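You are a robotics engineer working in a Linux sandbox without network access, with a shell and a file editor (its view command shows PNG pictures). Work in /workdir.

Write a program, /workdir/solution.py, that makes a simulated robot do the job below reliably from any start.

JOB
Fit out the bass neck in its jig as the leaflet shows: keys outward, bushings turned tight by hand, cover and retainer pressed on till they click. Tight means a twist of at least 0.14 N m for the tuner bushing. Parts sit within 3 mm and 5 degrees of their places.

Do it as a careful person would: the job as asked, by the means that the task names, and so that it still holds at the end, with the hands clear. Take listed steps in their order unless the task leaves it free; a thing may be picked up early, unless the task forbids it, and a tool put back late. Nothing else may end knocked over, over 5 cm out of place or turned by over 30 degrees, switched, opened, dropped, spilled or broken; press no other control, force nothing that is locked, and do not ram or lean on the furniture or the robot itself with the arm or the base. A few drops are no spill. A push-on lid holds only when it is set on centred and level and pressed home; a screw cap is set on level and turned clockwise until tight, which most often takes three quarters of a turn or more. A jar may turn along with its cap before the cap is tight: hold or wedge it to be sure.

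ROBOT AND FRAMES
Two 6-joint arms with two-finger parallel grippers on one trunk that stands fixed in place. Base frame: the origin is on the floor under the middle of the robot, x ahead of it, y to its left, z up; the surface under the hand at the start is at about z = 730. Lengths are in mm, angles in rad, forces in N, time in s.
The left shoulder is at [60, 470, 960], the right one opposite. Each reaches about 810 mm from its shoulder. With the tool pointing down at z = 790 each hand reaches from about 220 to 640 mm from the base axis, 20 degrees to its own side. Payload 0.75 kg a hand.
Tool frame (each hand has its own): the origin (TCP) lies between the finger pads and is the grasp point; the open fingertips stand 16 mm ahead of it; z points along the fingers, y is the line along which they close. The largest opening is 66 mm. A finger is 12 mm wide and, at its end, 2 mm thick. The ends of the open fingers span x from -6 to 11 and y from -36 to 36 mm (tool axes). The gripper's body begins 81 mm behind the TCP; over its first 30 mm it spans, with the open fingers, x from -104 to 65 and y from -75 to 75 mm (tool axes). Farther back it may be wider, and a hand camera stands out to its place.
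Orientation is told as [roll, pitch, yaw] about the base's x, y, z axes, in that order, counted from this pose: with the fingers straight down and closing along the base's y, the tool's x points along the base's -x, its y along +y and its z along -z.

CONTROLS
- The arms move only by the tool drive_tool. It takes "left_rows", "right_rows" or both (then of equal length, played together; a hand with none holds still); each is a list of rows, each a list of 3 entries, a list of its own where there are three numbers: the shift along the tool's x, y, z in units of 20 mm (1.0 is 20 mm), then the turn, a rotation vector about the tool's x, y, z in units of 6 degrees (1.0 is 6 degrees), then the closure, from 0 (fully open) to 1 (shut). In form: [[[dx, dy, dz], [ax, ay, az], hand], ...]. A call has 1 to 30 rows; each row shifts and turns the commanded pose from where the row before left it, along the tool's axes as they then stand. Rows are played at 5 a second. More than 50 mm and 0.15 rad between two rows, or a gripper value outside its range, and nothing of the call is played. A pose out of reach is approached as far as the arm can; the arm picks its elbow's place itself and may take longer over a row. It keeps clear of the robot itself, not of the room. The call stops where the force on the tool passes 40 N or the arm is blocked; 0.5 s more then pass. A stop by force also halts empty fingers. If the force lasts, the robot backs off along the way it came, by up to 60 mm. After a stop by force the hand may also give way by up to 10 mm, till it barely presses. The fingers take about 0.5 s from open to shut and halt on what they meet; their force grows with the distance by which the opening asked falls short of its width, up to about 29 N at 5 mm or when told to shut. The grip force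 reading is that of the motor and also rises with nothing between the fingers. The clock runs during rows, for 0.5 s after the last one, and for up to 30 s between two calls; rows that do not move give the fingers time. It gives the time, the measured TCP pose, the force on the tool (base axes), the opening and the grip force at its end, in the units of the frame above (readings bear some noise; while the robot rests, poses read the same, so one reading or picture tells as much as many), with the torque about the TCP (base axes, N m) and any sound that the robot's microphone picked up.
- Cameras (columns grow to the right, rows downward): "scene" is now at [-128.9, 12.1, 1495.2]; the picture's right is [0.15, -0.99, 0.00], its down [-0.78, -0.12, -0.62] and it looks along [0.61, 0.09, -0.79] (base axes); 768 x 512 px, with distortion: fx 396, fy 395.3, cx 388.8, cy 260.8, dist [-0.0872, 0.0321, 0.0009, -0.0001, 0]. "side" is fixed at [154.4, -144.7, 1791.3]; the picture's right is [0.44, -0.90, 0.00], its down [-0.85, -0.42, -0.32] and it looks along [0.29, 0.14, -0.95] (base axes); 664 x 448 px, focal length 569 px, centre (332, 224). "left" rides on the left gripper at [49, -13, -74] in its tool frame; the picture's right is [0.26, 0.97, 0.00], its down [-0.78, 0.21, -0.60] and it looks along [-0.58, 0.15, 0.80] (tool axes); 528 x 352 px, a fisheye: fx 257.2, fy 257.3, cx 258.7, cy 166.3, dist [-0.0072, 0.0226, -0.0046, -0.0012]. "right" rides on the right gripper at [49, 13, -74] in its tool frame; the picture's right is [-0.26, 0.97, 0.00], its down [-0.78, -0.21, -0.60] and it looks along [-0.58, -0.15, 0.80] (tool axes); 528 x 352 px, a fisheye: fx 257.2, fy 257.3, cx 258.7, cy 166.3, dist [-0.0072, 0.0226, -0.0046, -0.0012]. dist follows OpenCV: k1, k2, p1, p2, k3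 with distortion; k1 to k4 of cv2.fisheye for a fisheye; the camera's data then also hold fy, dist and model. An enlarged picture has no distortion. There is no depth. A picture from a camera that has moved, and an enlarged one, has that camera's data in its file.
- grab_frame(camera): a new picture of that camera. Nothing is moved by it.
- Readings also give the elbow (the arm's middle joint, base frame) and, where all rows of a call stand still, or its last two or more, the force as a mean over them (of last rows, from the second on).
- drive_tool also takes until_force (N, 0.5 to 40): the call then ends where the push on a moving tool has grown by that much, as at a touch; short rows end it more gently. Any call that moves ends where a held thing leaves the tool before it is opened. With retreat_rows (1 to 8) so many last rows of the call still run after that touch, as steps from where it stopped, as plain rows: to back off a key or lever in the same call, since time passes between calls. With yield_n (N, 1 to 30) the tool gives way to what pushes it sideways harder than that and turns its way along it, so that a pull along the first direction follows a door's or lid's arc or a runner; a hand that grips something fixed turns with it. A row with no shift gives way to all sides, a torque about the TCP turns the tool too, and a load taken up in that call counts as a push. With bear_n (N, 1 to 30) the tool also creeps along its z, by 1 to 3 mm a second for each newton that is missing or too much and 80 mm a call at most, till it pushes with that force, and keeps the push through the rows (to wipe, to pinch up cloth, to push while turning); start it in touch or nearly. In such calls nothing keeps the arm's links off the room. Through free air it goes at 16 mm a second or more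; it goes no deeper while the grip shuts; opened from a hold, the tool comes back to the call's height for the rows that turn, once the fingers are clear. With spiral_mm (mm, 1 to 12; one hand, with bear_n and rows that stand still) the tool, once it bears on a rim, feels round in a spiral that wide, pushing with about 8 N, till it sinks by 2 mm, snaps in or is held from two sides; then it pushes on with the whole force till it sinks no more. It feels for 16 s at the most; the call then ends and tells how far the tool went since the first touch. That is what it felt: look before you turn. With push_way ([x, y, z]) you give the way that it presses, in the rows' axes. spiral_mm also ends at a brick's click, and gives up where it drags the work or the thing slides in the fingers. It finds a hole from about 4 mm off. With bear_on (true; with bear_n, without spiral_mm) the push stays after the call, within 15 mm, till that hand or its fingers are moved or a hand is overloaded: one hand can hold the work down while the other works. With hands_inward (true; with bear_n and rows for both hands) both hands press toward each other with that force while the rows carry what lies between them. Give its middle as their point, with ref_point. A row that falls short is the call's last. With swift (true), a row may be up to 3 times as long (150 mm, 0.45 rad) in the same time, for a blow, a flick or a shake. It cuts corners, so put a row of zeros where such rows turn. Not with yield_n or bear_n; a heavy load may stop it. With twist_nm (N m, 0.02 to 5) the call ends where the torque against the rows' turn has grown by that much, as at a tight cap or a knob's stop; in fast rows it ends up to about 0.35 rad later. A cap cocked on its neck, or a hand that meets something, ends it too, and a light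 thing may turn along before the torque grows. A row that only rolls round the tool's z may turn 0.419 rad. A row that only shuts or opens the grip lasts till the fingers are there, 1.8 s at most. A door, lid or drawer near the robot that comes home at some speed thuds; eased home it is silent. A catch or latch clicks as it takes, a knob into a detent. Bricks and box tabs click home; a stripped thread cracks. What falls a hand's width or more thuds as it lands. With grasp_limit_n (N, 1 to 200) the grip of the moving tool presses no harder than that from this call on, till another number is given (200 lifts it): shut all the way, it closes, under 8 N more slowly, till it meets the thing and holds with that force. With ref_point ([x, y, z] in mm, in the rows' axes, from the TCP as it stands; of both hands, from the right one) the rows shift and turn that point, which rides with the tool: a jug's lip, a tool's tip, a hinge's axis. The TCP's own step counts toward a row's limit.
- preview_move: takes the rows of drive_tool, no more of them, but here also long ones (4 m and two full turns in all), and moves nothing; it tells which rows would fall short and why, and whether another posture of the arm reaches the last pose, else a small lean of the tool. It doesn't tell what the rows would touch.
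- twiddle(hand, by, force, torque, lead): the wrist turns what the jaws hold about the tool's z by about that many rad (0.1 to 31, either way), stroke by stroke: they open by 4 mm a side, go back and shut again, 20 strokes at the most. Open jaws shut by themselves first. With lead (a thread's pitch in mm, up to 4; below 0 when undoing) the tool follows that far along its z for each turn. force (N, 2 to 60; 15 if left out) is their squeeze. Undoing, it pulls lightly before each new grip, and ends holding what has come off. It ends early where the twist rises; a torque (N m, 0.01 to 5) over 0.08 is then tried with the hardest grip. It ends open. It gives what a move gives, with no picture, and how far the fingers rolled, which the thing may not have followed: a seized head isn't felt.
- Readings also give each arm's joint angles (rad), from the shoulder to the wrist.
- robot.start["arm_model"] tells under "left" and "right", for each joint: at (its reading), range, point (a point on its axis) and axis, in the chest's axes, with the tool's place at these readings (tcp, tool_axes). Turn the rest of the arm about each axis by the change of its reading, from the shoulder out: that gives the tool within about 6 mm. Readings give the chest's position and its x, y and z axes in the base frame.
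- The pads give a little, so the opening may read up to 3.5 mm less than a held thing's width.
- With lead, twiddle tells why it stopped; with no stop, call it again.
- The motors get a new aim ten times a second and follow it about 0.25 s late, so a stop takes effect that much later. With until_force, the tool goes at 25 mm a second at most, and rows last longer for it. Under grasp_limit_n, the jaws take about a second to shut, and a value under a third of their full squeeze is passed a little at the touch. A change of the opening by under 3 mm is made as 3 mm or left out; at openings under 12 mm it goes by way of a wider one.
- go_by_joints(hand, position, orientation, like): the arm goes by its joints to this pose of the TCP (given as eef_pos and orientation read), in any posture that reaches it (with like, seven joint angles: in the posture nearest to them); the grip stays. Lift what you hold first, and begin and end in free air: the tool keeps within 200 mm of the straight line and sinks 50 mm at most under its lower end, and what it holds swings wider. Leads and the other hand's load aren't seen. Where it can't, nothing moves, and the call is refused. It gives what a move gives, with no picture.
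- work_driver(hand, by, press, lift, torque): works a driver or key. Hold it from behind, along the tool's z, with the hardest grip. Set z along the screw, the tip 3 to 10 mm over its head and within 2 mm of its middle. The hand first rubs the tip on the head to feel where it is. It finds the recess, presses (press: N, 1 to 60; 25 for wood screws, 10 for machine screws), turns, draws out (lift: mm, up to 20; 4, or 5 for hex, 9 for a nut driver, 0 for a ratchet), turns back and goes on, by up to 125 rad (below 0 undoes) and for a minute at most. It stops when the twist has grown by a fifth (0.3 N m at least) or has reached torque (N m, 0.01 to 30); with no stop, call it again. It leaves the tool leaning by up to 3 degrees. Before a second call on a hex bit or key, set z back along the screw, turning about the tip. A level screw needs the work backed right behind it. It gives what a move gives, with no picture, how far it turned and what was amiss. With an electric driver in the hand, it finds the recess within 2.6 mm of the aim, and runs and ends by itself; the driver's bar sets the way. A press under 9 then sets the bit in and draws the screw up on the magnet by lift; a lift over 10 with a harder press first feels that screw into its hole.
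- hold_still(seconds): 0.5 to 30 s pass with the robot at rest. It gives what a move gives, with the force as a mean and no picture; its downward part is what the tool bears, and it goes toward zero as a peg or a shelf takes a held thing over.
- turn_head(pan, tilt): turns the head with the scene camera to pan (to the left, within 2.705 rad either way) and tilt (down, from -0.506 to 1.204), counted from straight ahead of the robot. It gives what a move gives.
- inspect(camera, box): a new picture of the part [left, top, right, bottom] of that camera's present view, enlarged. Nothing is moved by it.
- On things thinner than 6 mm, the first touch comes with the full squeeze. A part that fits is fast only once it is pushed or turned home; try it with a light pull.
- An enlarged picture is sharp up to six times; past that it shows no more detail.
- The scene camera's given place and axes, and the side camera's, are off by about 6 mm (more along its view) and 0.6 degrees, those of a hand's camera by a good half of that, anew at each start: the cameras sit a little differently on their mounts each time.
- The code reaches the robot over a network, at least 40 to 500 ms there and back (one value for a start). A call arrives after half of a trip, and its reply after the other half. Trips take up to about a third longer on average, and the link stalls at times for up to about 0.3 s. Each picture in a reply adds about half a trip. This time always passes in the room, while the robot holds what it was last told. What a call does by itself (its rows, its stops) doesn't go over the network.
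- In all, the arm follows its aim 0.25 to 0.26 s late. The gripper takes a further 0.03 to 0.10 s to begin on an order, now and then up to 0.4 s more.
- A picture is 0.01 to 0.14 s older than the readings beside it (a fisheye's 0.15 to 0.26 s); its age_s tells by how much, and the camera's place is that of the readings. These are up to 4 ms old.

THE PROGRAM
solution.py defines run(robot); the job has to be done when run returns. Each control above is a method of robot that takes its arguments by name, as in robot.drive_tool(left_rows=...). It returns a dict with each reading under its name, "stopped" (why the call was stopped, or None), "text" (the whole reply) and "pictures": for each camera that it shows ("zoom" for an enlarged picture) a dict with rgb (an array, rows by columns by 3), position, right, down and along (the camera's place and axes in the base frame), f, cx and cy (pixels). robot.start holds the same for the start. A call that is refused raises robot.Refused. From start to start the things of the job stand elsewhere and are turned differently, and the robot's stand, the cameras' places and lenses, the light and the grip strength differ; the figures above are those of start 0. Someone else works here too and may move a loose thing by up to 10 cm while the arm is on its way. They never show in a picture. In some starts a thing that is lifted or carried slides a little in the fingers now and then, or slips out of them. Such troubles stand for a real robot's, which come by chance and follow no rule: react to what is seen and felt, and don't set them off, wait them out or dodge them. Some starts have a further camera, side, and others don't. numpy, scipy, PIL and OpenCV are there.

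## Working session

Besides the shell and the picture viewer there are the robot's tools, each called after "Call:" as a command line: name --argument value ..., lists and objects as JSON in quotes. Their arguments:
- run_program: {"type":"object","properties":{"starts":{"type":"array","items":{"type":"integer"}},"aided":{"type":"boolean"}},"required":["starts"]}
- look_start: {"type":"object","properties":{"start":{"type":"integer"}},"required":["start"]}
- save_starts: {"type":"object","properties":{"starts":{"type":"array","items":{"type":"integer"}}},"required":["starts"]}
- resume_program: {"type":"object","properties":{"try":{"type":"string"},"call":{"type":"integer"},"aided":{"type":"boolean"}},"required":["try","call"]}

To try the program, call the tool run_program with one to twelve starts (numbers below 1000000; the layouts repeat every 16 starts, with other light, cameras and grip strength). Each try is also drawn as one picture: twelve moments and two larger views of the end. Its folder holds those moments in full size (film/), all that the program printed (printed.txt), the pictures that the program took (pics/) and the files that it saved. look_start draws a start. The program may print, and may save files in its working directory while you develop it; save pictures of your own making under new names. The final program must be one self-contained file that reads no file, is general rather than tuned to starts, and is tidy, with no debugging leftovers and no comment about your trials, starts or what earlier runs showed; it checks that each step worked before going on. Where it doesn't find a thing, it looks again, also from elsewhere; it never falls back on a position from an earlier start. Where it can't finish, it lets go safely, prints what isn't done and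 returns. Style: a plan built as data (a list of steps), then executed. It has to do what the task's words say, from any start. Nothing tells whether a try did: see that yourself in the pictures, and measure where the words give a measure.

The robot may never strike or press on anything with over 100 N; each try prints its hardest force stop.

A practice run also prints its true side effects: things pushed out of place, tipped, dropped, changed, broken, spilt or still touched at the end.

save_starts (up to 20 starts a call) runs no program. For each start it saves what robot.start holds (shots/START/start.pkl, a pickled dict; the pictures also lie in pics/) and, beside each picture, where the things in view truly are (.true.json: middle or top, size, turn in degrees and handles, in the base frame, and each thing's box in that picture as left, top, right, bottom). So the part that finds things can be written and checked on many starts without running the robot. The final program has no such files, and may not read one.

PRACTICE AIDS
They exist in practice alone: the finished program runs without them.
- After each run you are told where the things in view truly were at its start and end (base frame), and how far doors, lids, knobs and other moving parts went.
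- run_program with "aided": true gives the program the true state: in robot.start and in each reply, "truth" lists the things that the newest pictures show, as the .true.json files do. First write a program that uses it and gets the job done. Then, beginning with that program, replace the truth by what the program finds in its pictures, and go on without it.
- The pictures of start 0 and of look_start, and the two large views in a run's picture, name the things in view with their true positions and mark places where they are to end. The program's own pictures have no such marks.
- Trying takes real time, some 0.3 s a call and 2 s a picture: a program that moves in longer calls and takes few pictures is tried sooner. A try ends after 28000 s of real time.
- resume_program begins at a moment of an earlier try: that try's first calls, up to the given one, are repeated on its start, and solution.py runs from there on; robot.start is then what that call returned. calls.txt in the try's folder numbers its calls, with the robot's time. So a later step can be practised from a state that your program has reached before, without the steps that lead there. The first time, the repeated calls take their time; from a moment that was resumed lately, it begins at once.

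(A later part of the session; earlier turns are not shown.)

```bash
cd /workdir && cat src/h_cell.py src/i_plan.py
```

```text
# ------------------------------------------------------------ the workplace

PARKING = {"left": tool_at((300, 600, 950), 0.3), "right": tool_at((300, -640, 950), -0.3)}
LANDMARKS = {"left": np.array([JIG_X - 30, 270, 20]), "right": np.array([JIG_X, -270, 16])}
STANCES = ((130, 0, 0), (100, 30, 10), (80, -60, 0), (70, -30, 40), (70, 60, 35), (70, 90, -10), (80, -90, 20))


def fingers_at(width):
    """Each finger's shape with its pose in the tool's frame."""
    return [(SHAPES["finger"], at(0, width / 2, 0)), (SHAPES["thumb"], at(0, -width / 2, 0))]


def hand_at(width):
    return fingers_at(width) + [(SHAPES["palm"], np.eye(4))]


def room_between(one, T, two, U, cap):
    """About how far apart two shapes are at these poses, if less than cap."""
    if length(apply(T, one.middle) - apply(U, two.middle)) > one.radius + two.radius + cap:
        return cap
    relative = inv(U) @ T
    cap = two.clearance(apply(relative, one.corners), cap).min()
    return one.clearance(apply(inv(relative), two.corners), cap).min()


class Thing:
    """Something whose pose the belief holds: in the kit's frame, or in that of the hand that has it."""

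    def __init__(self, kind, belief, T, cov):
        self.kind, self.shape, self.belief = kind, SHAPES[kind], belief
        self.fitted = self.sure = False
        self.put(T, cov)

    def put(self, T, cov, holder=None):
        self.holder = holder
        self.belief.set(self, T, cov)

    @property
    def T(self):
        return self.holder.tool @ self.belief[self] if self.holder else self.belief[self]

    @property
    def centre(self):
        return apply(self.T, self.shape.middle)


class Cell:
    """The robot with what it knows of the kit."""

    def __init__(self, robot):
        self.robot, self.belief = robot, Belief()
        self.arms = {hand: Arm(robot, hand, self.belief) for hand in SIDE}
        self.kit = Thing("kit", self.belief, np.eye(4), spread(0.03, 0.03, 0.01, 0.01))
        self.things = [self.kit]

    def parts(self, kind, fitted=False):
        return [thing for thing in self.things if thing.kind == kind and thing.fitted == fitted]

    def room(self, tool, width, own=None, carried=False, cap=25.0):
        """How near a hand comes to anything but its own part, which it may be carrying."""
        movers = hand_at(width) + ([(own.shape, self.belief[own])] if carried else [])
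        for thing in self.things:
            if thing is not own:
                T = thing.T
                for shape, place in movers:
                    cap = room_between(shape, tool @ place, thing.shape, T, cap)
        return cap

    def travel(self, arm, T, step=45.0):
        """Take a hand to T by the lowest way that is clear, after the other has made room."""
        for other in self.arms.values():
            if other is not arm and not other.parked:
                self.park(other)
        self.cross(arm, T, step)
        arm.parked = False

    def park(self, arm):
        if arm.oriented:
            self.cross(arm, arm.base @ PARKING[arm.hand])
        arm.jump(arm.base @ PARKING[arm.hand])
        arm.parked = True

    def cross(self, arm, T, step=45.0):
        def room(tool):
            return self.room(tool, arm.width, arm.held, bool(arm.held))

        ends = [arm.tool, T]
        least = [room(end) - 1.0 for end in ends]
        rises = [next((h for h in range(0, 60, 8) if room(shifted(end, h * Z)) > 14), 60) for end in ends]
        near = length(gap(*ends) * (1, 1, 0, 100, 100, 100)) < 8
        best = (-np.inf, None)
        for level in (-50, 70, 100, 140, 200, 280, 360):
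            tops = [arm.raised(end, max(rise * (not near), level - end[2, 3])) for end, rise in zip(ends, rises)]
            corners = [arm.q, *tops, arm.joints(T)]
            spare = np.inf
            for tool in map(arm.place_of, arm.paced(corners, 20.0)):
                need = min([20.0] + [start + 0.15 * length(tool[:3, 3] - end[:3, 3]) for start, end in zip(least, ends)])
                spare = min(spare, room(tool) - need)
            best = max(best, (spare, corners), key=lambda way: way[0])
            if spare >= 0:
                break
        arm.follow(arm.paced(best[1], step))
        if not arm.synced:
            arm.jump(T)

    def easiest(self, arms, poses_for, fits):
        """The arm and pose that cost least, of those that pass a test; poses_for gives an arm's poses and costs."""
        options = []
        for arm in arms:
            poses, costs = poses_for(arm)
            options += [(cost, arm, T) for T, cost in zip(poses, costs + arm.strain(poses) + arm.parked) if cost < np.inf]
        for _, arm, T in sorted(options, key=lambda option: option[0]):
            if fits(T):
                return arm, T
        raise Trouble("a place is out of reach")

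    def vantage(self, target, distance=60.0, swing=0.0, tilt=-10.0, arms=None, lowest=0.0):
        """An arm and a clear pose from which its camera looks at a point, if possible swung and tilted so."""
        def poses_for(arm):
            grid = np.array(list(itertools.product(range(-90, 91, 15), range(-30, 56, 5), (0, 30, 70))))
            poses = [tool_at(target, arm.heading(target) + a * DEG, b * DEG) @ at(20 + 0.4 * (distance + c), 0, -distance - c)
                     for a, b, c in grid]
            return np.array(poses), (((grid - (swing, tilt, 0)) / (30, 15, 25)) ** 2).sum(1)

        return self.easiest(arms or self.arms.values(), poses_for,
                            lambda T: self.room(shifted(T, -lowest * Z), OPENING) > 18)

    def hand_view(self, arm, target, size):
        """A picture from a hand's camera: so many pixels round a target, enlarged, or with no size, all."""
        if size is None:
            reply = self.robot.grab_frame(camera=arm.hand)
        else:
            whole = View(self.robot.start["pictures"][arm.hand])
            whole.T = arm.tool @ self.belief[arm.hand, "mount"]
            middle = np.clip(whole.project(target), size / 2, whole.size - size / 2)
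            box = np.r_[middle - size / 2, middle + size / 2].round().astype(int)
            reply = self.robot.inspect(camera=arm.hand, box=box.tolist())
        return self.placed(View(next(iter(reply["pictures"].values()))), arm)

    def placed(self, view, arm):
        nominal = chain(arm.hand, arm.q)[0] @ mount(arm.hand)
        view.arm, view.turn = arm, pose(nominal[:3, :3].T @ view.T[:3, :3])
        self.aim_view(view)
        return view

    def aim_view(self, view):
        """Give a hand's picture its best known pose and blank out the fingers."""
        arm = view.arm
        view.T = arm.tool @ self.belief[arm.hand, "mount"] @ view.turn
        view.blind[:] = 0
        for shape, place in fingers_at(arm.width):
            for _, _, corners in shape.solids:
                view.blank(apply(arm.tool @ place, corners))

    def seen_slopes(self, view, thing):
        """How the place at which a view shows a thing depends on the entries of the belief."""
        arm, point = view.arm, thing.T[:3, 3]
        slopes = {thing: both(thing.holder.tool[:3, :3]) if thing.holder else np.eye(6),
                  (arm.hand, "mount"): -carry(view.eye, point) @ both(arm.tool[:3, :3])}
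        for mover, sign in ((arm, -1), (thing.holder, 1)):
            for key, slope in (mover.slopes(point) if mover else {}).items():
                slopes[key] = slopes.get(key, 0) + sign * slope
        return slopes

    def measure(self, view, thing, least=0.4, slide=None):
        """Look for a thing where it is expected, or as far off as it may have slid, and learn from it."""
        slopes, prior = self.seen_slopes(view, thing), thing.T
        cov = self.belief.doubt(slopes) + spread(0.03, 0.03, 0.01, 0.01)
        others = [(other.shape, other.T) for other in self.things if other is not thing]
        fit = match(view, thing.shape, prior, cov, others)
        if slide is not None and fit.score < 0.85:
            wider = cov + slopes[thing] @ slide @ slopes[thing].T
            other = match(view, thing.shape, prior, wider, others)
            if other.score > max(least, fit.score + 0.07):
                fit, cov = other, wider
                self.belief.fade(thing, 1.0, slide)
        fit.found = fit.score > least and fit.span > 120
        if fit.found:
            ray, error = np.r_[fit.T[:3, 3] - view.eye, 0, 0, 0], 0.15 / thing.shape.radius
            trust = np.linalg.inv(np.eye(6) + fit.information @ (np.outer(ray, ray) + np.diag([0, 0, 0, 9, 9, 1])) * error ** 2)
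            drive = (fit.information + np.linalg.inv(3 * cov)) @ gap(prior, fit.T)
            self.belief.learn(slopes, trust @ fit.information, trust @ drive)
            self.aim_view(view)
        return fit

    def bearings(self, arm, target, size=220, but=None):
        """Take a picture toward a point and learn from the fixed things in it where the hand is."""
        view = self.hand_view(arm, target, size)
        for thing in self.things:
            near = thing.kind == "tuner" and thing.fitted and length((thing.T[:3, 3] - target)[:2]) < 20
            if (near or thing.kind in ("kit", "neck")) and thing is not but:
                self.measure(view, thing, 0.55)
        return view

    def look(self, arm, target, part, slide=None, size=220):
        """Whether a picture toward a point shows the part."""
        view = self.bearings(arm, target, size, part)
        return self.measure(view, part, 0.55 if part.kind == "neck" else 0.4, slide).found

    def visit(self, target, *stance, arms=None, size=220):
        """Go to a vantage on a point and take a picture."""
        arm, T = self.vantage(target, *stance, arms=arms)
        arm.closure = 0.0
        self.travel(arm, T)
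        return self.bearings(arm, target, size)

    def measure_fingers(self, arm):
        """Learn from the open fingers how the camera sits on the hand."""
        shape = Shape(1.5)
        for finger, place in fingers_at(arm.width):
            for _, _, corners in finger.solids[:1]:
                shape.loft(*np.split(apply(place, corners), 2), (0, 1, 1))
        shape.done()
        view = self.hand_view(arm, apply(arm.tool, (2, 0, 0)), 264)
        view.T, view.blind[:] = self.belief[arm.hand, "mount"] @ view.turn, 0
        slopes = {(arm.hand, "mount"): -carry(view.eye, np.zeros(3))}
        cov = self.belief.doubt(slopes)
        fit = max((refine(view, shape, at(*shift), np.eye(4), cov, blurs=(8.0, 4.0, 2.0, 1.0))
                   for shift in itertools.product((-3.5, 0, 3.5), repeat=3)), key=lambda fit: fit.score)
        self.belief.learn(slopes, fit.information, (fit.information + np.linalg.inv(cov)) @ gap(np.eye(4), fit.T))

    def orient(self, arm):
        """Learn an arm's errors by looking at the jig from many sides."""
        arm.grip(OPENING)
        self.measure_fingers(arm)
        for k, stance in enumerate(STANCES):
            view = self.visit(LANDMARKS[arm.hand], *stance, arms=[arm], size=None if k < 2 else 300)
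            arm.oriented = True
            if rate(view, self.kit.shape, self.kit.T, [(thing.shape, thing.T) for thing in self.things[1:]])[0] < 0.5:
                raise Trouble(f"the {arm.hand} hand's camera does not make out the jig")
# ------------------------------------------------------------------ regrasping

TIP = np.array([3.7, 0.0, 16.0])
TURNS = np.arange(24) * 15 * DEG


def across(turns):
    return [np.array([np.cos(a), np.sin(a), 0.0]) for a in turns]


class Pinch:
    """Two faces to hold a part by: their middle, the line across them, and how far the tips pass."""

    def __init__(self, point, axis, width, depth, cost=0.0, corner=False):
        self.point, self.axis, self.width = np.array(point, float), axis, width
        self.depth, self.cost, self.corner = depth, cost, corner

    def turned(self, S):
        return Pinch(apply(S, self.point), apply(S, self.axis), self.width, self.depth, self.cost, self.corner)

    def tools(self):
        """The tool poses, in the part's frame, that make this pinch."""
        first = unit(np.cross(self.axis, np.cross(self.axis, Z if abs(self.axis[2]) < 0.9 else X)))
        for angle in np.arange(72) * 5 * DEG:
            z = rot(angle * self.axis) @ first
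            R = np.c_[np.cross(self.axis, z), self.axis, z]
            if self.corner:
                down = R.T @ Z * np.sign(z[2])
                contact = TIP + 4.6 * X * np.clip(down[0] / 0.2, -1, 1) - self.depth * down
            else:
                contact = TIP - self.depth * Z
            yield pose(R, self.point - R @ contact)


def resting(shape, up):
    """The pose of a shape that rests on the plane z = 0 with this direction of its own upward."""
    up = unit(np.array(up, float))
    R = rot(unit(np.cross(up, Z) + 1e-9 * X) * angle_between(up, Z))
    return pose(R, -(R @ shape.middle) * (1, 1, 0) - Z * (shape.corners @ up).min())


class Kind:
    """How parts of one kind lie and can be held. Stands are the upward directions with which they can be
    set down, lies those in which they may be found. They look the same after 1/folds of a turn,
    and may be let fall by drop."""

    def __init__(self, name, count, stands, lies, pinches, folds=1, drop=0.0):
        self.shape, self.count, self.lies = SHAPES[name], count, lies
        self.pinches, self.folds, self.drop = pinches, folds, drop
        self.rests = [at(0, 0, 0, turn) @ resting(self.shape, up) for up in stands
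                      for turn in (TURNS[:len(TURNS) // folds] if abs(up[2]) == 1 else TURNS)]

    def grips(self):
        """All tool poses round the part at which only the pads touch it, with their pinches."""
        grips = [(G, pinch) for pinch in self.pinches for G in pinch.tools()
                 if all(room_between(shape, G @ place, self.shape, np.eye(4), 1.0) > 0
                        for shape, place in hand_at(pinch.width + 1.5 + 30 * abs(pinch.axis[2])))]
        turns = [at(0, 0, 0, 2 * np.pi * k / self.folds) for k in range(self.folds)]
        return (np.array([S @ G for S in turns for G, _ in grips]),
                [pinch.turned(S) for S in turns for _, pinch in grips])


KINDS = {
    "neck": Kind("neck", 1, [], [Z], [Pinch((0, NECK_BALANCE, 17), side * ry(roll * DEG) @ X, 50.8, 8, abs(roll) / 5)
                                      for side in (1, -1) for roll in (0, 4, 8, -4, -8)]),
    "tuner": Kind("tuner", 5, [Z], [Z, (0.11, 0.92, -0.37), (-0.21, -0.95, -0.22), (-0.2, -0.98, 0), (0.14, 0.99, 0),
                                    (0.99, 0, -0.11), (-0.61, 0, -0.79)],
                  [Pinch((0, 0, 33), axis, 9.2, 8) for axis in across(TURNS)]),
    "washer": Kind("washer", 5, [Z], [Z],
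                   [Pinch((0, 0, 1), Y, 21.5, 3.5, 0, True), Pinch((0, 0, 1), Y, 21.5, 0.8, 0.5, True)], 24, 3.5),
    "bushing": Kind("bushing", 5, [Z, Y], [Z, -Z, Y, (0, 0.95, 0.32)],
                    [Pinch((0, 0, 13.6), Y, 18.9, 2.0, 0, True), Pinch((0, 0, 13.6), X, 21.5, 3.5, 1.0),
                     Pinch((0, 0, 4.5), X, 11.8, 3.0, 0.5)], 6),
    "nut": Kind("nut", 1, [Z, Y, -Y], [Z, -Z, Y, -Y],
                [Pinch((0, 0, 7), Y, 5, 1.5, 0, True), Pinch((0, 0, 5.5), X, 45.3, 2, 0.3, True)], 2, 1.0),
    "cover": Kind("cover", 1, [Z, X, -X], [Z, -Z, (0.92, 0.14, 0.36), (-0.92, 0.14, 0.36), (0.8, 0, 0.6), (-0.8, 0, 0.6),
                                           (0, 0.81, 0.58), (0, -0.81, 0.58)],
                  [Pinch((0, 0, 10.7), side * axis, width, depth, cost, True) for side in (1, -1)
                   for axis, width, depth, cost in ((Y, 31.4, 2.5, 0), (Y, 31.4, 0.6, 1), (X, 18.5, 2.5, 1.5))], 1, 2.0),
    "retainer": Kind("retainer", 1, [X], [Z, -Z, X, (0.87, 0, 0.49)], [Pinch((0, 0, 14.8), Y, 16, 3.0, 0, True)], 24, 1.0),
}
PALM_CORNERS = np.vstack([np.c_[corners, np.ones(8)] for _, _, corners in SHAPES["palm"].solids])


def tip_corners(width):
    return np.array([[x, y, TIP[2]] for x in (-1.5, 8.9) for y in (-width / 2, width / 2)])


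class Carry:
    """One hand takes a part by a grip and sets it down at a pose."""

    def __init__(self, arm, grip, pinch, goal, final):
        self.arm, self.grip, self.pinch, self.goal, self.final = arm, grip, pinch, goal, final


class Planner:
    """Finds the cheapest chain of carries that brings a part to one of its goals."""

    def __init__(self, cell, part):
        self.cell, self.part, self.kind = cell, part, KINDS[part.kind]
        self.grips, self.pinches = self.kind.grips
        self.arms = list(cell.arms.values())
        self.extra = np.array([pinch.cost for pinch in self.pinches])
        self.tips = np.array([apply(G, tip_corners(pinch.width)) for G, pinch in zip(self.grips, self.pinches)])

    def heights(self, points, floor):
        """How far points are above a level floor, or with none given, from whatever stands there."""
        if floor is not None:
            return points[..., 2] - floor
        flat = points.reshape(-1, 3)
        return np.min([thing.shape.clearance(apply(inv(thing.T), flat), 0.0) for thing in self.cell.things
                       if thing is not self.part and length(thing.centre - flat[0]) < thing.shape.radius + 70],
                      0).reshape(points.shape[:2])

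    def costs(self, T, floor=None):
        """For each hand and grip, how awkward it is to take the part at T, and to leave it there."""
        slant = np.arccos(np.clip(-self.grips[:, :3, 2] @ T[2, :3], -1, 1))
        low = (T[2] @ self.grips @ PALM_CORNERS.T).min(1)
        upright = np.flatnonzero((slant < 62 * DEG) & (low > TABLE_Z))
        costs = np.full((2, 2, len(self.grips)), np.inf, np.float32)
        if len(upright):
            tools, tips = T @ self.grips[upright], apply(T, self.tips[upright])
            plain = [1 + (slant[upright] / (40 * DEG)) ** 2 + arm.strain(tools) + self.extra[upright] for arm in self.arms]
            for table, rise in zip(costs, (0.0, self.kind.drop)):
                table[:, upright] = np.where(self.heights(tips + rise * Z, floor).min(1) > -0.3, plain, np.inf)
        return costs.reshape(2, -1)

    def crowding(self, T, index, drop):
        """The cost of what stands near a grip on the part at T."""
        index %= len(self.grips)
        tool, width = T @ self.grips[index], self.pinches[index].width
        if min(self.cell.room(shifted(tool, drop * Z), opening, self.part, cap=1.0) for opening in (width, width + 6)) < -0.4:
            return np.inf
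        room = self.cell.room(shifted(tool, 8 * Z), width + 10, self.part, cap=7.0)
        return np.inf if room < 1 else (1 - room / 7) ** 2 * 2

    def spots(self):
        """Level places with room for the part where it may be set down on its way."""
        found = []
        for x, z in ((JIG_X, POCKET_Z), (66.0, 0.0), (0.0, 0.0)):
            for y in np.arange(-300.0, 101.0, 40.0):
                points = np.vstack([ring(circle(r, x, y, 16), z + h) for r in (1.0, 12.0, 24.0) for h in (8.0, 25.0)])
                around_it = min(thing.shape.clearance(apply(inv(thing.T), points), 8.0).min()
                                for thing in self.cell.things if thing is not self.part)
                if around_it > 6 and (z == 0 or y > -140):
                    found.append(at(x, y, z))
        return found

    def plan(self, goals, barred=()):
        """The first carry of the best chain."""
        part, count = self.part, len(self.grips)
        places = [part.T, *goals]
        table = [self.costs(T) for T in places]
        for index in barred:
            table[0][0, index] = np.inf
        chain = self.search(places, np.array(table), len(goals), 1)
        if chain is None:
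            for spot, rest in itertools.product(self.spots(), self.kind.rests):
                places.append(spot @ rest)
                table.append(self.costs(places[-1], spot[2, 3]))
            chain = self.search(places, np.array(table), len(goals), 5)
        if chain is None:
            raise Trouble(f"no way is seen to carry the {part.kind}")
        (_, taken), (place, left) = chain[:2]
        grip = self.grips[taken % count]
        carry = Carry(self.arms[taken // count], grip, self.pinches[taken % count],
                      places[place] @ self.grips[left % count] @ inv(grip), place <= len(goals))
        carry.index, carry.count = taken, len(chain) // 2
        return carry

    def search(self, places, table, goals, most):
        """The (place, grip) pairs of the cheapest chain of carries; what stands around is checked as needed."""
        take, leave = table.transpose(1, 0, 2)
        alike, checked = np.arange(take.shape[1]).reshape(2, self.kind.folds, -1), set()
        for _ in range(400):
            to_go = [np.where((np.arange(len(places)) - 1) % len(places) < goals, 0, np.inf)]
            held = []
            while not (held and np.isfinite(to_go[-1][0])):
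                ends = np.flatnonzero(np.isfinite(to_go[-1]))
                if len(held) == most or not len(ends):
                    return None
                best = (leave[ends] + to_go[-1][ends, None]).min(0)[alike].min(1, keepdims=True)
                held.append(np.broadcast_to(best, alike.shape).ravel())
                useful = np.flatnonzero(np.isfinite(held[-1]))
                to_go.append((take[:, useful] + held[-1][useful]).min(1, initial=np.inf))
            chain, place = [], 0
            for holding, rest in zip(held[::-1], to_go[-2::-1]):
                grip = np.argmin(take[place] + holding)
                hand, _, k = np.unravel_index(grip, alike.shape)
                same = alike[hand, :, k]
                end, fold = divmod(np.argmin(leave[:, same] + rest[:, None]), len(same))
                chain += [(place, grip), (end, same[fold])]
                place = end
            fresh = {(k % 2, *pair) for k, pair in enumerate(chain)} - checked
            if not fresh:
                return chain
            for leaving, place, grip in fresh:
                (take, leave)[leaving][place, grip] += self.crowding(places[place], grip, self.kind.drop * leaving)
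            checked |= fresh
        return None
```

```bash
cd /workdir && cat src/j_survey.py src/k_hands.py
```

```text
# ------------------------------------------------------------- finding things

LOOSE = ("tuner", "washer", "bushing", "nut", "cover", "retainer")
LEANS = [rz(2 * np.pi * k / n) @ ry(tilt * DEG) @ Z for tilt, n in ((18, 6), (36, 10)) for k in range(n)]
TILES = [np.array([x, y, 0.0]) for x in (-35, 115, 265, 415) for y in range(-540, 461, 200)]
TILE_HALF, TILE_PIXELS, MAT_HEIGHT = (80, 105), np.array([64, 43]), 740.0


class Chart:
    """The edges of a view by their direction, laid out on a level grid a little above a point."""

    def __init__(self, view, foot, half, pixel, margin):
        self.view, self.centre, self.pixel = view, foot + 8 * Z, pixel
        self.half, self.margin = (np.array(half) / pixel).astype(int), int(margin / pixel)
        dx, dy = (cv2.Sobel(view.image, -1, *order) / 8 for order in ((1, 0), (0, 1)))
        xx, yy, xy = (dx * dx).sum(2), (dy * dy).sum(2), (dx * dy).sum(2)
        contrast = ((xx + yy) / 2 + np.hypot((xx - yy) / 2, xy)) / (2.5 + 0.05 * view.image.mean(2)) ** 2
        strength, angle = view.gate * contrast / (1 + contrast), np.arctan2(2 * xy, xx - yy)
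        xs, ys = (np.arange(-n, n + 1) * pixel for n in self.half + self.margin)
        uv = view.project(self.centre + np.stack(np.meshgrid(xs, ys, 0.0, indexing="ij"), -1)[:, :, 0])
        slack = np.ones((1 + 2 * int(0.6 * pixel * view.f[0] / length(view.eye - self.centre) + 0.5),) * 2)
        maps = np.array([view.sample(uv, cv2.dilate(strength * np.maximum(np.cos(angle - k * np.pi / 4), 0) ** 2, slack))
                         for k in range(8)])
        self.maps = (maps - 0.6 * maps.mean(0)) * view.within(uv)

    def scores(self, shape, T):
        """How well the edges fit a shape at T, for each shift on the grid; both main directions have to fit."""
        trace, eye = Trace(self.view, shape, T, most=90), self.view.eye
        rays = apply(T, trace.points) - eye
        cells = (eye + rays * (self.centre[2] - eye[2]) / rays[:, 2:] - self.centre)[:, :2] / self.pixel
        cells = np.clip(cells.round().astype(int) + self.margin, 0, 2 * self.margin)
        doubled = (trace.normals @ (1, 1j)) ** 2
        turns = (np.angle(doubled) * 4 / np.pi).round().astype(int) % 8
        crosswise = ((doubled * np.conj(doubled @ trace.span)).real < 0).astype(int)
        totals, (rows, columns) = np.zeros((2, *(2 * self.half + 1)), np.float32), 2 * self.half + 1
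        for (i, j), k, half, span in zip(cells, turns, crosswise, trace.span):
            cv2.scaleAdd(self.maps[k, i:i + rows, j:j + columns], span, totals[half], totals[half])
        means = totals / (np.bincount(crosswise, trace.span, 2)[:, None, None] + 1e-6).astype(np.float32)
        return 0.7 * means.min(0) + 0.3 * means.max(0)

    def best(self, shape, poses, count, least):
        """The best places for a shape in one of these poses, each with its score."""
        scores = np.array([self.scores(shape, T) for T in poses])
        top = scores.max(0)
        peaks = np.argwhere((top >= cv2.dilate(top, np.ones((13, 13)))) & (top > least))
        return [(top[i, j], shifted(poses[scores[:, i, j].argmax()], np.r_[((i, j) - self.half) * self.pixel, 0]))
                for i, j in sorted(peaks, key=lambda peak: -top[tuple(peak)])[:count]]


def outlines(view, shape, foot, half):
    """The best places for a large shape that lies flat near a point."""
    middle = shape.rows[:, :3].mean(0) * (1, 1, 0)
    poses = [at(*foot, turn) @ at(*-middle) for turn in np.arange(0, 360, 1.5) * DEG]
    return [T for _, T in Chart(view, foot, half, 4.0, 600).best(shape, poses, 3, 0.0)]


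def narrowed(views, shape, T, cov, known=()):
    """A shape's fit to several views, one after the other."""
    backed = span = 0.0
    for view in views:
        fit = match(view, shape, T, cov + spread(0.2, 0.2, 0.02, 0.02), known)
        if fit.score > 0.4 and fit.span > 150:
            drive = (fit.information + np.linalg.inv(3 * cov)) @ gap(T, fit.T)
            cov = np.linalg.inv(np.linalg.inv(cov) + fit.information)
            T = nudged(T, cov @ drive)
        backed, span = backed + fit.score * fit.span, span + fit.span
    return Fit(T, np.linalg.inv(cov), backed / (span + 1e-9), span)


def turnings(kind, up, foot):
    """Poses of a shape that rests at a point, turned all round in steps that suit its size."""
    shape = SHAPES[kind]
    period = 2 * np.pi / (KINDS[kind].folds if abs(up[2]) == 1 else 1)
    count = int(np.ceil(period / np.clip(4 / shape.radius, 3 * DEG, 20 * DEG)))
    return [at(*foot, period * k / count) @ resting(shape, up) for k in range(count)]


def sift(view, foot, known):
    """Keep only the edges beside grey or black, as the parts are, and that no known thing explains."""
    scale, logs = view.f[0] / length(view.eye - foot), np.log(view.image + 14)
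    tint = logs - logs.mean(2, keepdims=True)
    grey = 1 / (1 + ((tint * tint).sum(2) / 0.15 ** 2) ** 3)
    dark = (tint[..., 0] > tint[..., 1]) / (1 + (view.image.max(2) / 55) ** 8)
    odd = cv2.erode(np.maximum(grey, dark).astype(np.float32), np.ones((int(0.5 * scale + 1),) * 2))
    view.gate = cv2.dilate(odd, np.ones((2 * int(1.2 * scale + 0.5) + 1,) * 2))
    for shape, T in known:
        trace = Trace(view, shape, T, [other for other in known if other[1] is not T], 4000)
        along = trace.normals[:, ::-1] * (1, -1) * trace.scale[:, None] * shape.step * 0.6
        cv2.polylines(view.blind, np.stack([trace.uv - along, trace.uv + along], 1).round().astype(np.int32), False, 1, 3)


def grounded(kind, T, eye, known):
    """A part seen at T, moved along the line of sight on to what bears it; and whether that is level there."""
    shape = SHAPES[kind]
    middle, foot = apply(T, shape.middle), apply(T, shape.corners)[:, 2].min()
    levels = [place[2, 3] + top for other, place in known if other is SHAPES["neck"] for top in (BOARD_Z, HEAD_Z)]
    for level in sorted(levels + [PLATE_Z, POCKET_Z, 0.0, TABLE_Z] + [8.0] * (kind == "washer"), reverse=True):
        shift = (eye - middle) * (level - foot) / (eye - middle)[2]
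        under = np.r_[(middle + shift)[:2], level - 0.8]
        if any(other.inside(apply(inv(place), [under]))[0] for other, place in known):
            break
    return shifted(T, shift), np.abs(under[[0, 0, 1, 1]] - MAT).min() > 0.7 * shape.radius


class Sighting:
    """A part that a picture may show; worth is the length of its edges that is found beyond chance."""

    def __init__(self, kind, view, fit, cov, level):
        self.kind, self.shape, self.view, self.cov, self.level = kind, SHAPES[kind], view, cov, level
        self.thing = None
        self.take(fit)

    def take(self, fit):
        self.T, self.score, self.worth = fit.T, fit.score, (fit.score - 0.25) * fit.span
        self.centre = apply(fit.T, self.shape.middle)
        self.foot = np.r_[self.centre[:2], apply(fit.T, self.shape.corners)[:, 2].min()]


def sightings(view, foot, half, kinds, known, thorough):
    """What a sifted view may show of parts round a point: upright ones, or with more thoroughness
    also lying and then leaning ones."""
    chart = Chart(view, foot, half, 1.0, 70)
    if (chart.maps.max(0)[55:-55, 55:-55] > 0.4).sum() < 60:
        return []
    found = []
    for kind in kinds:
        shape, lies = SHAPES[kind], KINDS[kind].lies[:None if thorough else 1]
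        leans = LEANS[:0 if thorough < 2 else None]
        guesses = [(*guess, k < len(lies)) for k, up in enumerate(lies + leans)
                   for guess in chart.best(shape, turnings(kind, up, foot), 6, 0.22)]
        for _, T, rests in sorted(guesses, key=lambda guess: -guess[0] - 0.03 * guess[2])[:12 + 6 * thorough]:
            T, level = grounded(kind, T, view.eye, known)
            middle, level = apply(T, shape.middle), level and rests
            cov = about(middle, T, (1.5, 1.5, 0.2, 0.4, 0.4, 6) if level else (2, 2, 4, 6, 6, 6))
            if middle[0] > MAT[0] - 25:
                fit = refine(view, shape, T, T, 3 * cov, known, (3.0, 2.0, 1.0))
                found.append(Sighting(kind, view, fit, cov, level))
    return found


def distinct(seen, least):
    """The best of these sightings, each with edges of its own."""
    kept = []
    for one in sorted(seen, key=lambda one: -one.worth):
        if one.worth > least:
            points, eye = apply(one.T, Trace(one.view, one.shape, one.T, most=60).points), one.view.eye
            taken = [other.shape.hides(apply(inv(other.T), points + (points - eye) * 0.2), apply(inv(other.T), eye), 1.5)
                     for other in kept]
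            if np.sum(taken, 0).astype(bool).mean() < 0.3:
                kept.append(one)
    return kept


class Scout(Cell):
    """Finding the kit and its parts. Leads are sightings that no hand's camera has confirmed yet."""

    def __init__(self, robot):
        super().__init__(robot)
        self.leads, self.kit_place, self.neck = [], None, None

    def known(self):
        return [(thing.shape, thing.T) for thing in self.things if thing.sure or thing.kind not in LOOSE]

    def forget(self, things):
        for thing in things:
            self.things.remove(thing)
            self.belief.forget(thing)

    def kit_fit(self, views, T, cov):
        return narrowed(views, self.kit.shape, T, cov, [(shape, T @ place) for shape, place in self.known()[1:]])

    def overview(self):
        """Find the kit with the head's camera; gives the whole picture and its enlarged tiles in the kit's frame."""
        anchor = self.neck if self.neck and self.neck.fitted else self.kit
        for pan, tilt in ((0.0, 0.95), (0.3, 0.85), (-0.3, 0.85)):
            self.robot.turn_head(pan=pan, tilt=tilt)
            whole = View(self.robot.grab_frame(camera="scene")["pictures"]["scene"])
            places = outlines(whole, anchor.shape, np.array([500, 0, MAT_HEIGHT + anchor.T[2, 3]]), (350, 450))
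            fit = max((self.kit_fit([whole], T @ inv(anchor.T), spread(8, 8, 0.8, 1.5)) for T in places),
                      key=lambda fit: fit.score)
            if fit.score > 0.45:
                break
        else:
            raise Trouble("the jig is not seen")
        views = [whole]
        for foot in TILES:
            middle = np.clip(whole.project(apply(fit.T, foot + 8 * Z)), TILE_PIXELS, whole.size - TILE_PIXELS)
            box = np.r_[middle - TILE_PIXELS, middle + TILE_PIXELS].round().astype(int)
            views.append(View(self.robot.inspect(camera="scene", box=box.tolist())["pictures"]["zoom"]))
        T = self.kit_fit(views + views, fit.T, spread(4, 6, 0.6, 0.6)).T
        upright = rot(np.cross(T[:3, 2], Z))
        self.place_kit(pose(upright @ T[:3, :3], whole.eye + upright @ (T[:3, 3] - whole.eye)))
        for view in views:
            view.T = inv(T) @ view.T
        return views

    def place_kit(self, T):
        """Tell the arms where the kit stands, unless they know that already."""
        if self.kit_place is None or length(gap(self.kit_place, T) * (1, 1, 0, 0, 0, 400)) > 4:
            self.kit_place = T
            for arm in self.arms.values():
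                arm.stand(inv(T))
                arm.oriented = False

    def place_neck(self, views):
        shape = SHAPES["neck"]
        fits = [narrowed(views, shape, T, about(apply(T, shape.middle), T, (4, 4, 0.3, 0.1, 0.3, 1)), self.known()[:1])
                for T in outlines(views[0], shape, np.zeros(3), (160, 160))]
        fit = max(fits, key=lambda fit: fit.score)
        if fit.score < 0.45:
            raise Trouble("the neck is not seen lying flat")
        cov = spread(0.8, 0.2, 0.05, 0.15)
        if self.neck is None:
            self.neck = Thing("neck", self.belief, fit.T, cov)
            self.neck.sure = True
            self.things.append(self.neck)
        self.neck.put(fit.T, cov)

    def survey(self):
        """Park the arms and find anew where the loose parts lie."""
        for arm in self.arms.values():
            if not arm.parked:
                self.park(arm)
        views = self.overview()
        self.forget([thing for thing in self.things if thing.kind in LOOSE and not thing.fitted])
        if self.neck is None or not self.neck.fitted:
            self.place_neck(views)
        known, seen = self.known(), []
        for thorough in (0, 2):
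            kinds = [kind for kind in LOOSE if sum(one.kind == kind and one.worth > 60 for one in seen) < self.missing(kind)]
            for view, foot in zip(views[1:], TILES):
                view.blind[:] = 0
                view.blank(LEAFLET)
                for _, _, corners in self.neck.shape.solids[:0 if thorough else None]:
                    view.blank(apply(self.neck.T, corners))
                sift(view, foot, known + [(one.shape, one.T) for one in seen if one.worth > 90])
                seen += sightings(view, foot, TILE_HALF, kinds, known, thorough)
            seen = distinct(seen, 12)
        self.leads = seen
        for kind in LOOSE:
            for one in [one for one in seen if one.kind == kind and one.worth > 35][:self.missing(kind)]:
                one.thing = Thing(kind, self.belief, one.T, one.cov)
                self.things.append(one.thing)
        for arm in self.arms.values():
            if not arm.oriented:
                self.orient(arm)

    def missing(self, kind):
        return KINDS[kind].count - len(self.parts(kind, True))

    def examine(self, kind, foot):
        """Look closely at a place, and put what is seen there in place of what was supposed."""
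        known, views = self.known(), []
        for swing, tilt in ((0, -10), (75, 15)):
            views.append(self.visit(foot + 10 * Z, 70, swing, tilt))
            sift(views[-1], foot, known)
            if len(views) == 1:
                seen = sorted(sightings(views[0], foot, (15, 15), [kind], known, 1), key=lambda one: -one.worth)
                if seen and seen[0].level and seen[0].score > 0.6 and not any(
                        one.worth > 0.8 * seen[0].worth and abs(one.T[2, 2] - seen[0].T[2, 2]) > 0.1 for one in seen):
                    break
        else:
            seen = [one for view in views for one in sightings(view, foot, (25, 25), LOOSE, known, 2) if one.score > 0.4]
            seen = sorted(seen, key=lambda one: -one.worth)[:16]
            for one in seen:
                one.take(narrowed(views, one.shape, one.T, one.cov, known))
            seen = sorted([one for one in seen if one.score > 0.45], key=lambda one: -one.worth * (1 + 0.1 * one.level))
        spots = [foot] + [one.foot for one in seen[:1]]
        spent = [lead for lead in self.leads if min(length((lead.foot - spot)[:2]) for spot in spots) < 12]
        self.leads = [lead for lead in self.leads if lead not in spent]
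        self.forget([lead.thing for lead in spent if lead.thing])
        for one in seen[:1]:
            part = Thing(one.kind, self.belief, one.T, one.cov * (1.0 if one.level else 0.1))
            part.sure = True
            self.things.append(part)
            self.measure(views[-1], part)

    def sweep(self):
        """Search the table with the hands' cameras."""
        known, seen = self.known(), []
        kinds = [kind for kind in LOOSE if len(self.parts(kind)) < self.missing(kind)]
        for foot in TILES[:18]:
            with contextlib.suppress(Trouble):
                view = self.visit(foot, 130, 0, -20, size=None)
                view.blank(LEAFLET)
                sift(view, foot, known)
                seen += sightings(view, foot, TILE_HALF, kinds, known, 1)
        self.leads += distinct(seen, 12)

    def find(self, kind):
        """A loose part of this kind that a hand's camera has confirmed."""
        for search, tries in ((None, 1), (self.survey, 6), (self.sweep, 10)):
            if search:
                search()
            for k in range(tries + 1):
                for part in self.parts(kind):
                    if part.sure:
                        return part
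                if self.leads and k < tries:
                    lead = max(self.leads, key=lambda lead: lead.worth * (5 if lead.kind == kind else 0.1 if lead.thing else 1))
                    self.examine(lead.kind, lead.foot)
        raise Trouble(f"no {kind} is found")
# ------------------------------------------------------------------- handling

ON_THE_FLAT = spread(5, 0.1, 0.2, 10)
NECK_WEIGHT = 7.0


class Lost(Trouble):
    """A part is not where it was thought to be."""


def pushing(force):
    return np.array([0, 0, -force, 0, 0, 0.0])


def backed(tool, height):
    """A tool's pose raised in the way that keeps a part midway between its fingers."""
    return shifted(tool, height * unit(Z - tool[:3, 1] * tool[2, 1]))


class Hands(Scout):
    """Picking up, setting down and seating."""

    def opening_for(self, part, job):
        tool = backed(part.T @ job.grip, 4)
        widths = np.minimum(OPENING, job.pinch.width + np.array([20.0, 15.0, 10.0, 7.0]))
        return max(widths, key=lambda w: min(self.room(tool, w, part), (w - job.pinch.width) / 2, 3.5))

    def pick(self, part, job):
        """Take a part by a grip and lift it; False if it lies otherwise than planned for."""
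        arm, expected = job.arm, part.T
        opening = self.opening_for(part, job)
        arm.closure = 1 - opening / OPENING
        over = apply(part.T, part.shape.corners)[:, 2].max() - apply(part.T @ job.grip, tip_corners(0))[:, 2].min() + 3
        self.travel(arm, backed(part.T @ job.grip, max(over + 4, 24)))
        for attempt in range(4):
            if not self.look(arm, apply(part.T, job.pinch.point), part, ON_THE_FLAT):
                raise Lost(f"a {part.kind} is not where it was seen")
            moved = gap(expected, part.T)
            if length(moved[:3]) > 6 or length(moved[3:]) > 10 * DEG:
                return False
            arm.settle(backed(part.T @ job.grip, 10 if opening > job.pinch.width + 18 else max(over, 8)), 1.0, 3)
            if attempt == 0:
                self.look(arm, apply(part.T, job.pinch.point), part, ON_THE_FLAT)
            tool = part.T @ job.grip
            lands = self.room(shifted(tool, -1.5 * Z), job.pinch.width + 2, part, cap=1.0) < 0
            arm.follow(arm.line(shifted(tool, -Z), 5), pushing(2.5 * lands))
            miss = gap(tool, arm.tool)
            if length(miss[:2]) < 2.0 and abs(miss[2]) < (1.5 if lands else 2.0):
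                break
            arm.move(backed(arm.tool, 14), 7)
        else:
            raise Trouble(f"the fingers do not get round the {part.kind}")
        arm.grip(0)
        if abs(arm.width + 1.0 - job.pinch.width) > 2.5:
            raise Lost(f"the fingers did not close on the {part.kind}")
        inside = inv(arm.tool) @ part.T
        inside[1, 3] -= apply(inside, job.pinch.point)[1]
        part.put(inside, about(apply(inside, job.pinch.point), inside, (1, 0.3, 0.7, 0.8, 4, 3)), arm)
        arm.held, arm.job, arm.taken_at = part, job, arm.tool
        arm.load = -pushing(NECK_WEIGHT * (part.kind == "neck"))
        arm.move(shifted(arm.tool, 22 * Z), 6)
        self.check_hold(arm)
        return True

    def check_hold(self, arm, target=None, watcher=None, size=220):
        """See how the part sits in the fingers now."""
        part, inside = arm.held, self.belief[arm.held]
        pivot = apply(inside, arm.job.pinch.point)
        self.belief.fade(part, 1.0, about(pivot, inside, (0.15, 0.03, 0.1, 0.05, 0.5, 0.3)))
        slide = about(pivot, inside, (2.5, 0.3, 2, 1, 10, 6) if part.kind != "neck" else (3, 0.3, 2, 1.5, 3, 1))
        if not self.look(watcher or arm, apply(arm.tool, pivot) if target is None else target, part, slide, size):
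            raise Lost(f"the {part.kind} is not in the fingers as it should be")

    def holding_at(self, arm, T, rise=0.0):
        """The tool's pose that has the held part at T, or so much above it."""
        return shifted(T, rise * Z) @ inv(self.belief[arm.held])

    def release(self, arm, T, cov):
        """Open the fingers and lift them off the part, which is then expected at T."""
        part = arm.held
        arm.load = np.zeros(6)
        arm.grip(arm.width + 9)
        part.put(T, cov)
        arm.held = None
        arm.move(shifted(arm.tool, 28 * Z), 9)

    def free_rise(self, arm, T):
        """How near to T the fingertips let the held part come down."""
        return next((h for h in np.arange(0, 6, 0.5)
                     if self.room(self.holding_at(arm, T, h), arm.width, arm.held, cap=1.0) > 0), 6.0)

    def set_down(self, arm, T):
        """Stand the held part on a level place, and see how it comes to rest."""
        part = arm.held
        self.travel(arm, self.holding_at(arm, T, 14))
        self.check_hold(arm)
        foot = apply(part.T, part.shape.corners)[:, 2].min() - apply(T, part.shape.corners)[:, 2].min()
        T = shifted(T, (part.T[2, 3] - T[2, 3] - foot) * Z)
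        arm.move(self.holding_at(arm, T, self.free_rise(arm, T) - 0.7), 4)
        self.release(arm, shifted(T, (part.T[:3, 3] - T[:3, 3]) * (1, 1, 0)), spread(1.2, 0.1, 0.2, 3))
        if T[2, 2] < 0.9 or not self.look(arm, part.centre, part, ON_THE_FLAT):
            part.sure = False
            self.examine(part.kind, np.r_[part.centre[:2], apply(T, part.shape.corners)[:, 2].min()])
            self.forget([part])

    def bring(self, kind, goals):
        """Get a part into a hand that can take it to one of the goals, regrasping on the way."""
        for _ in range(10):
            part = self.find(kind)
            job = Planner(self, part).plan(goals)
            if self.pick(part, job):
                if job.final:
                    return job.arm, part, job.goal
                self.set_down(job.arm, job.goal)
        raise Trouble(f"the {kind} could not be brought to its place")

    def let_go(self, arm):
        """Put back what a hand still holds, open it and lift it clear."""
        part, arm.trim = arm.held, np.zeros(6)
        if part and arm.width > arm.job.pinch.width - 4:
            with contextlib.suppress(Trouble):
                self.travel(arm, shifted(arm.taken_at, 20 * Z), 25)
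                arm.move(shifted(arm.taken_at, 0.5 * Z), 4)
        if part:
            part.put(part.T, spread(3, 1, 3, 3))
        arm.held, arm.load = None, np.zeros(6)
        arm.grip(max(arm.width, min(arm.width + 12, 40 + 26 * (part is self.neck))))
        arm.follow(arm.paced([arm.q, arm.raised(arm.tool, 40)], 10))

    def press(self, part):
        """Press on a part's top with shut fingers, harder and harder, till it clicks."""
        def poses_for(arm):
            grid = np.array(list(itertools.product(range(-90, 91, 30), range(0, 46, 5))))
            poses = [tool_at(top, arm.heading(top) + a * DEG, b * DEG) @ at(-TIP[0] - 4.6 * (b > 0), 0, -TIP[2]) for a, b in grid]
            return np.array(poses), ((grid / (90, 15)) ** 2).sum(1)

        top = apply(part.T, part.shape.corners[:, 2].max() * Z)
        arm, T = self.easiest(self.arms.values(), poses_for, lambda T: self.room(T, 0, part) > 1.5)
        clicks, arm.closure = arm.clicks, 1.0
        self.travel(arm, shifted(T, 20 * Z))
        self.bearings(arm, top)
        arm.settle(shifted(T, 5 * Z), 0.8, 4)
        arm.move(T, 3)
        for force in (6, 12, 18, 23, 28, 32, 35):
            arm.follow([arm.joints(shifted(T, -Z))] * 2, pushing(force))
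            if arm.clicks > clicks or arm.force[2] > 33:
                break
        arm.follow([arm.joints(T)] * 2)
        arm.move(shifted(T, 25 * Z), 8)
        return arm, arm.clicks > clicks

    def seat(self, arm, goal, rim, sink, force=4.0, tip=(0, 0, 0)):
        """Put the held part's tip into its hole. It meets the rim so high above the goal, and must sink so far."""
        part = arm.held

        def height():
            return apply(part.T, tip)[2] - apply(goal, tip)[2]

        self.travel(arm, self.holding_at(arm, goal, rim + 12))
        for attempt in range(4):
            self.check_hold(arm, apply(goal, tip) + rim * Z)
            arm.settle(self.holding_at(arm, goal, rim + 3.5), 0.8, 3, apply(self.belief[part], tip))
            self.check_hold(arm, apply(goal, tip) + rim * Z)
            arm.move(self.holding_at(arm, goal, rim - 1), 3)
            for round_ in range(4):
                if height() < rim - sink:
                    return
                arm.stir(self.holding_at(arm, goal, rim - sink - 0.3), 1.6 + 0.5 * round_, pushing(force))
            if height() < rim - sink:
                return
            arm.move(shifted(arm.tool, 12 * Z), 4)
        raise Trouble(f"the {part.kind} does not go in")
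```

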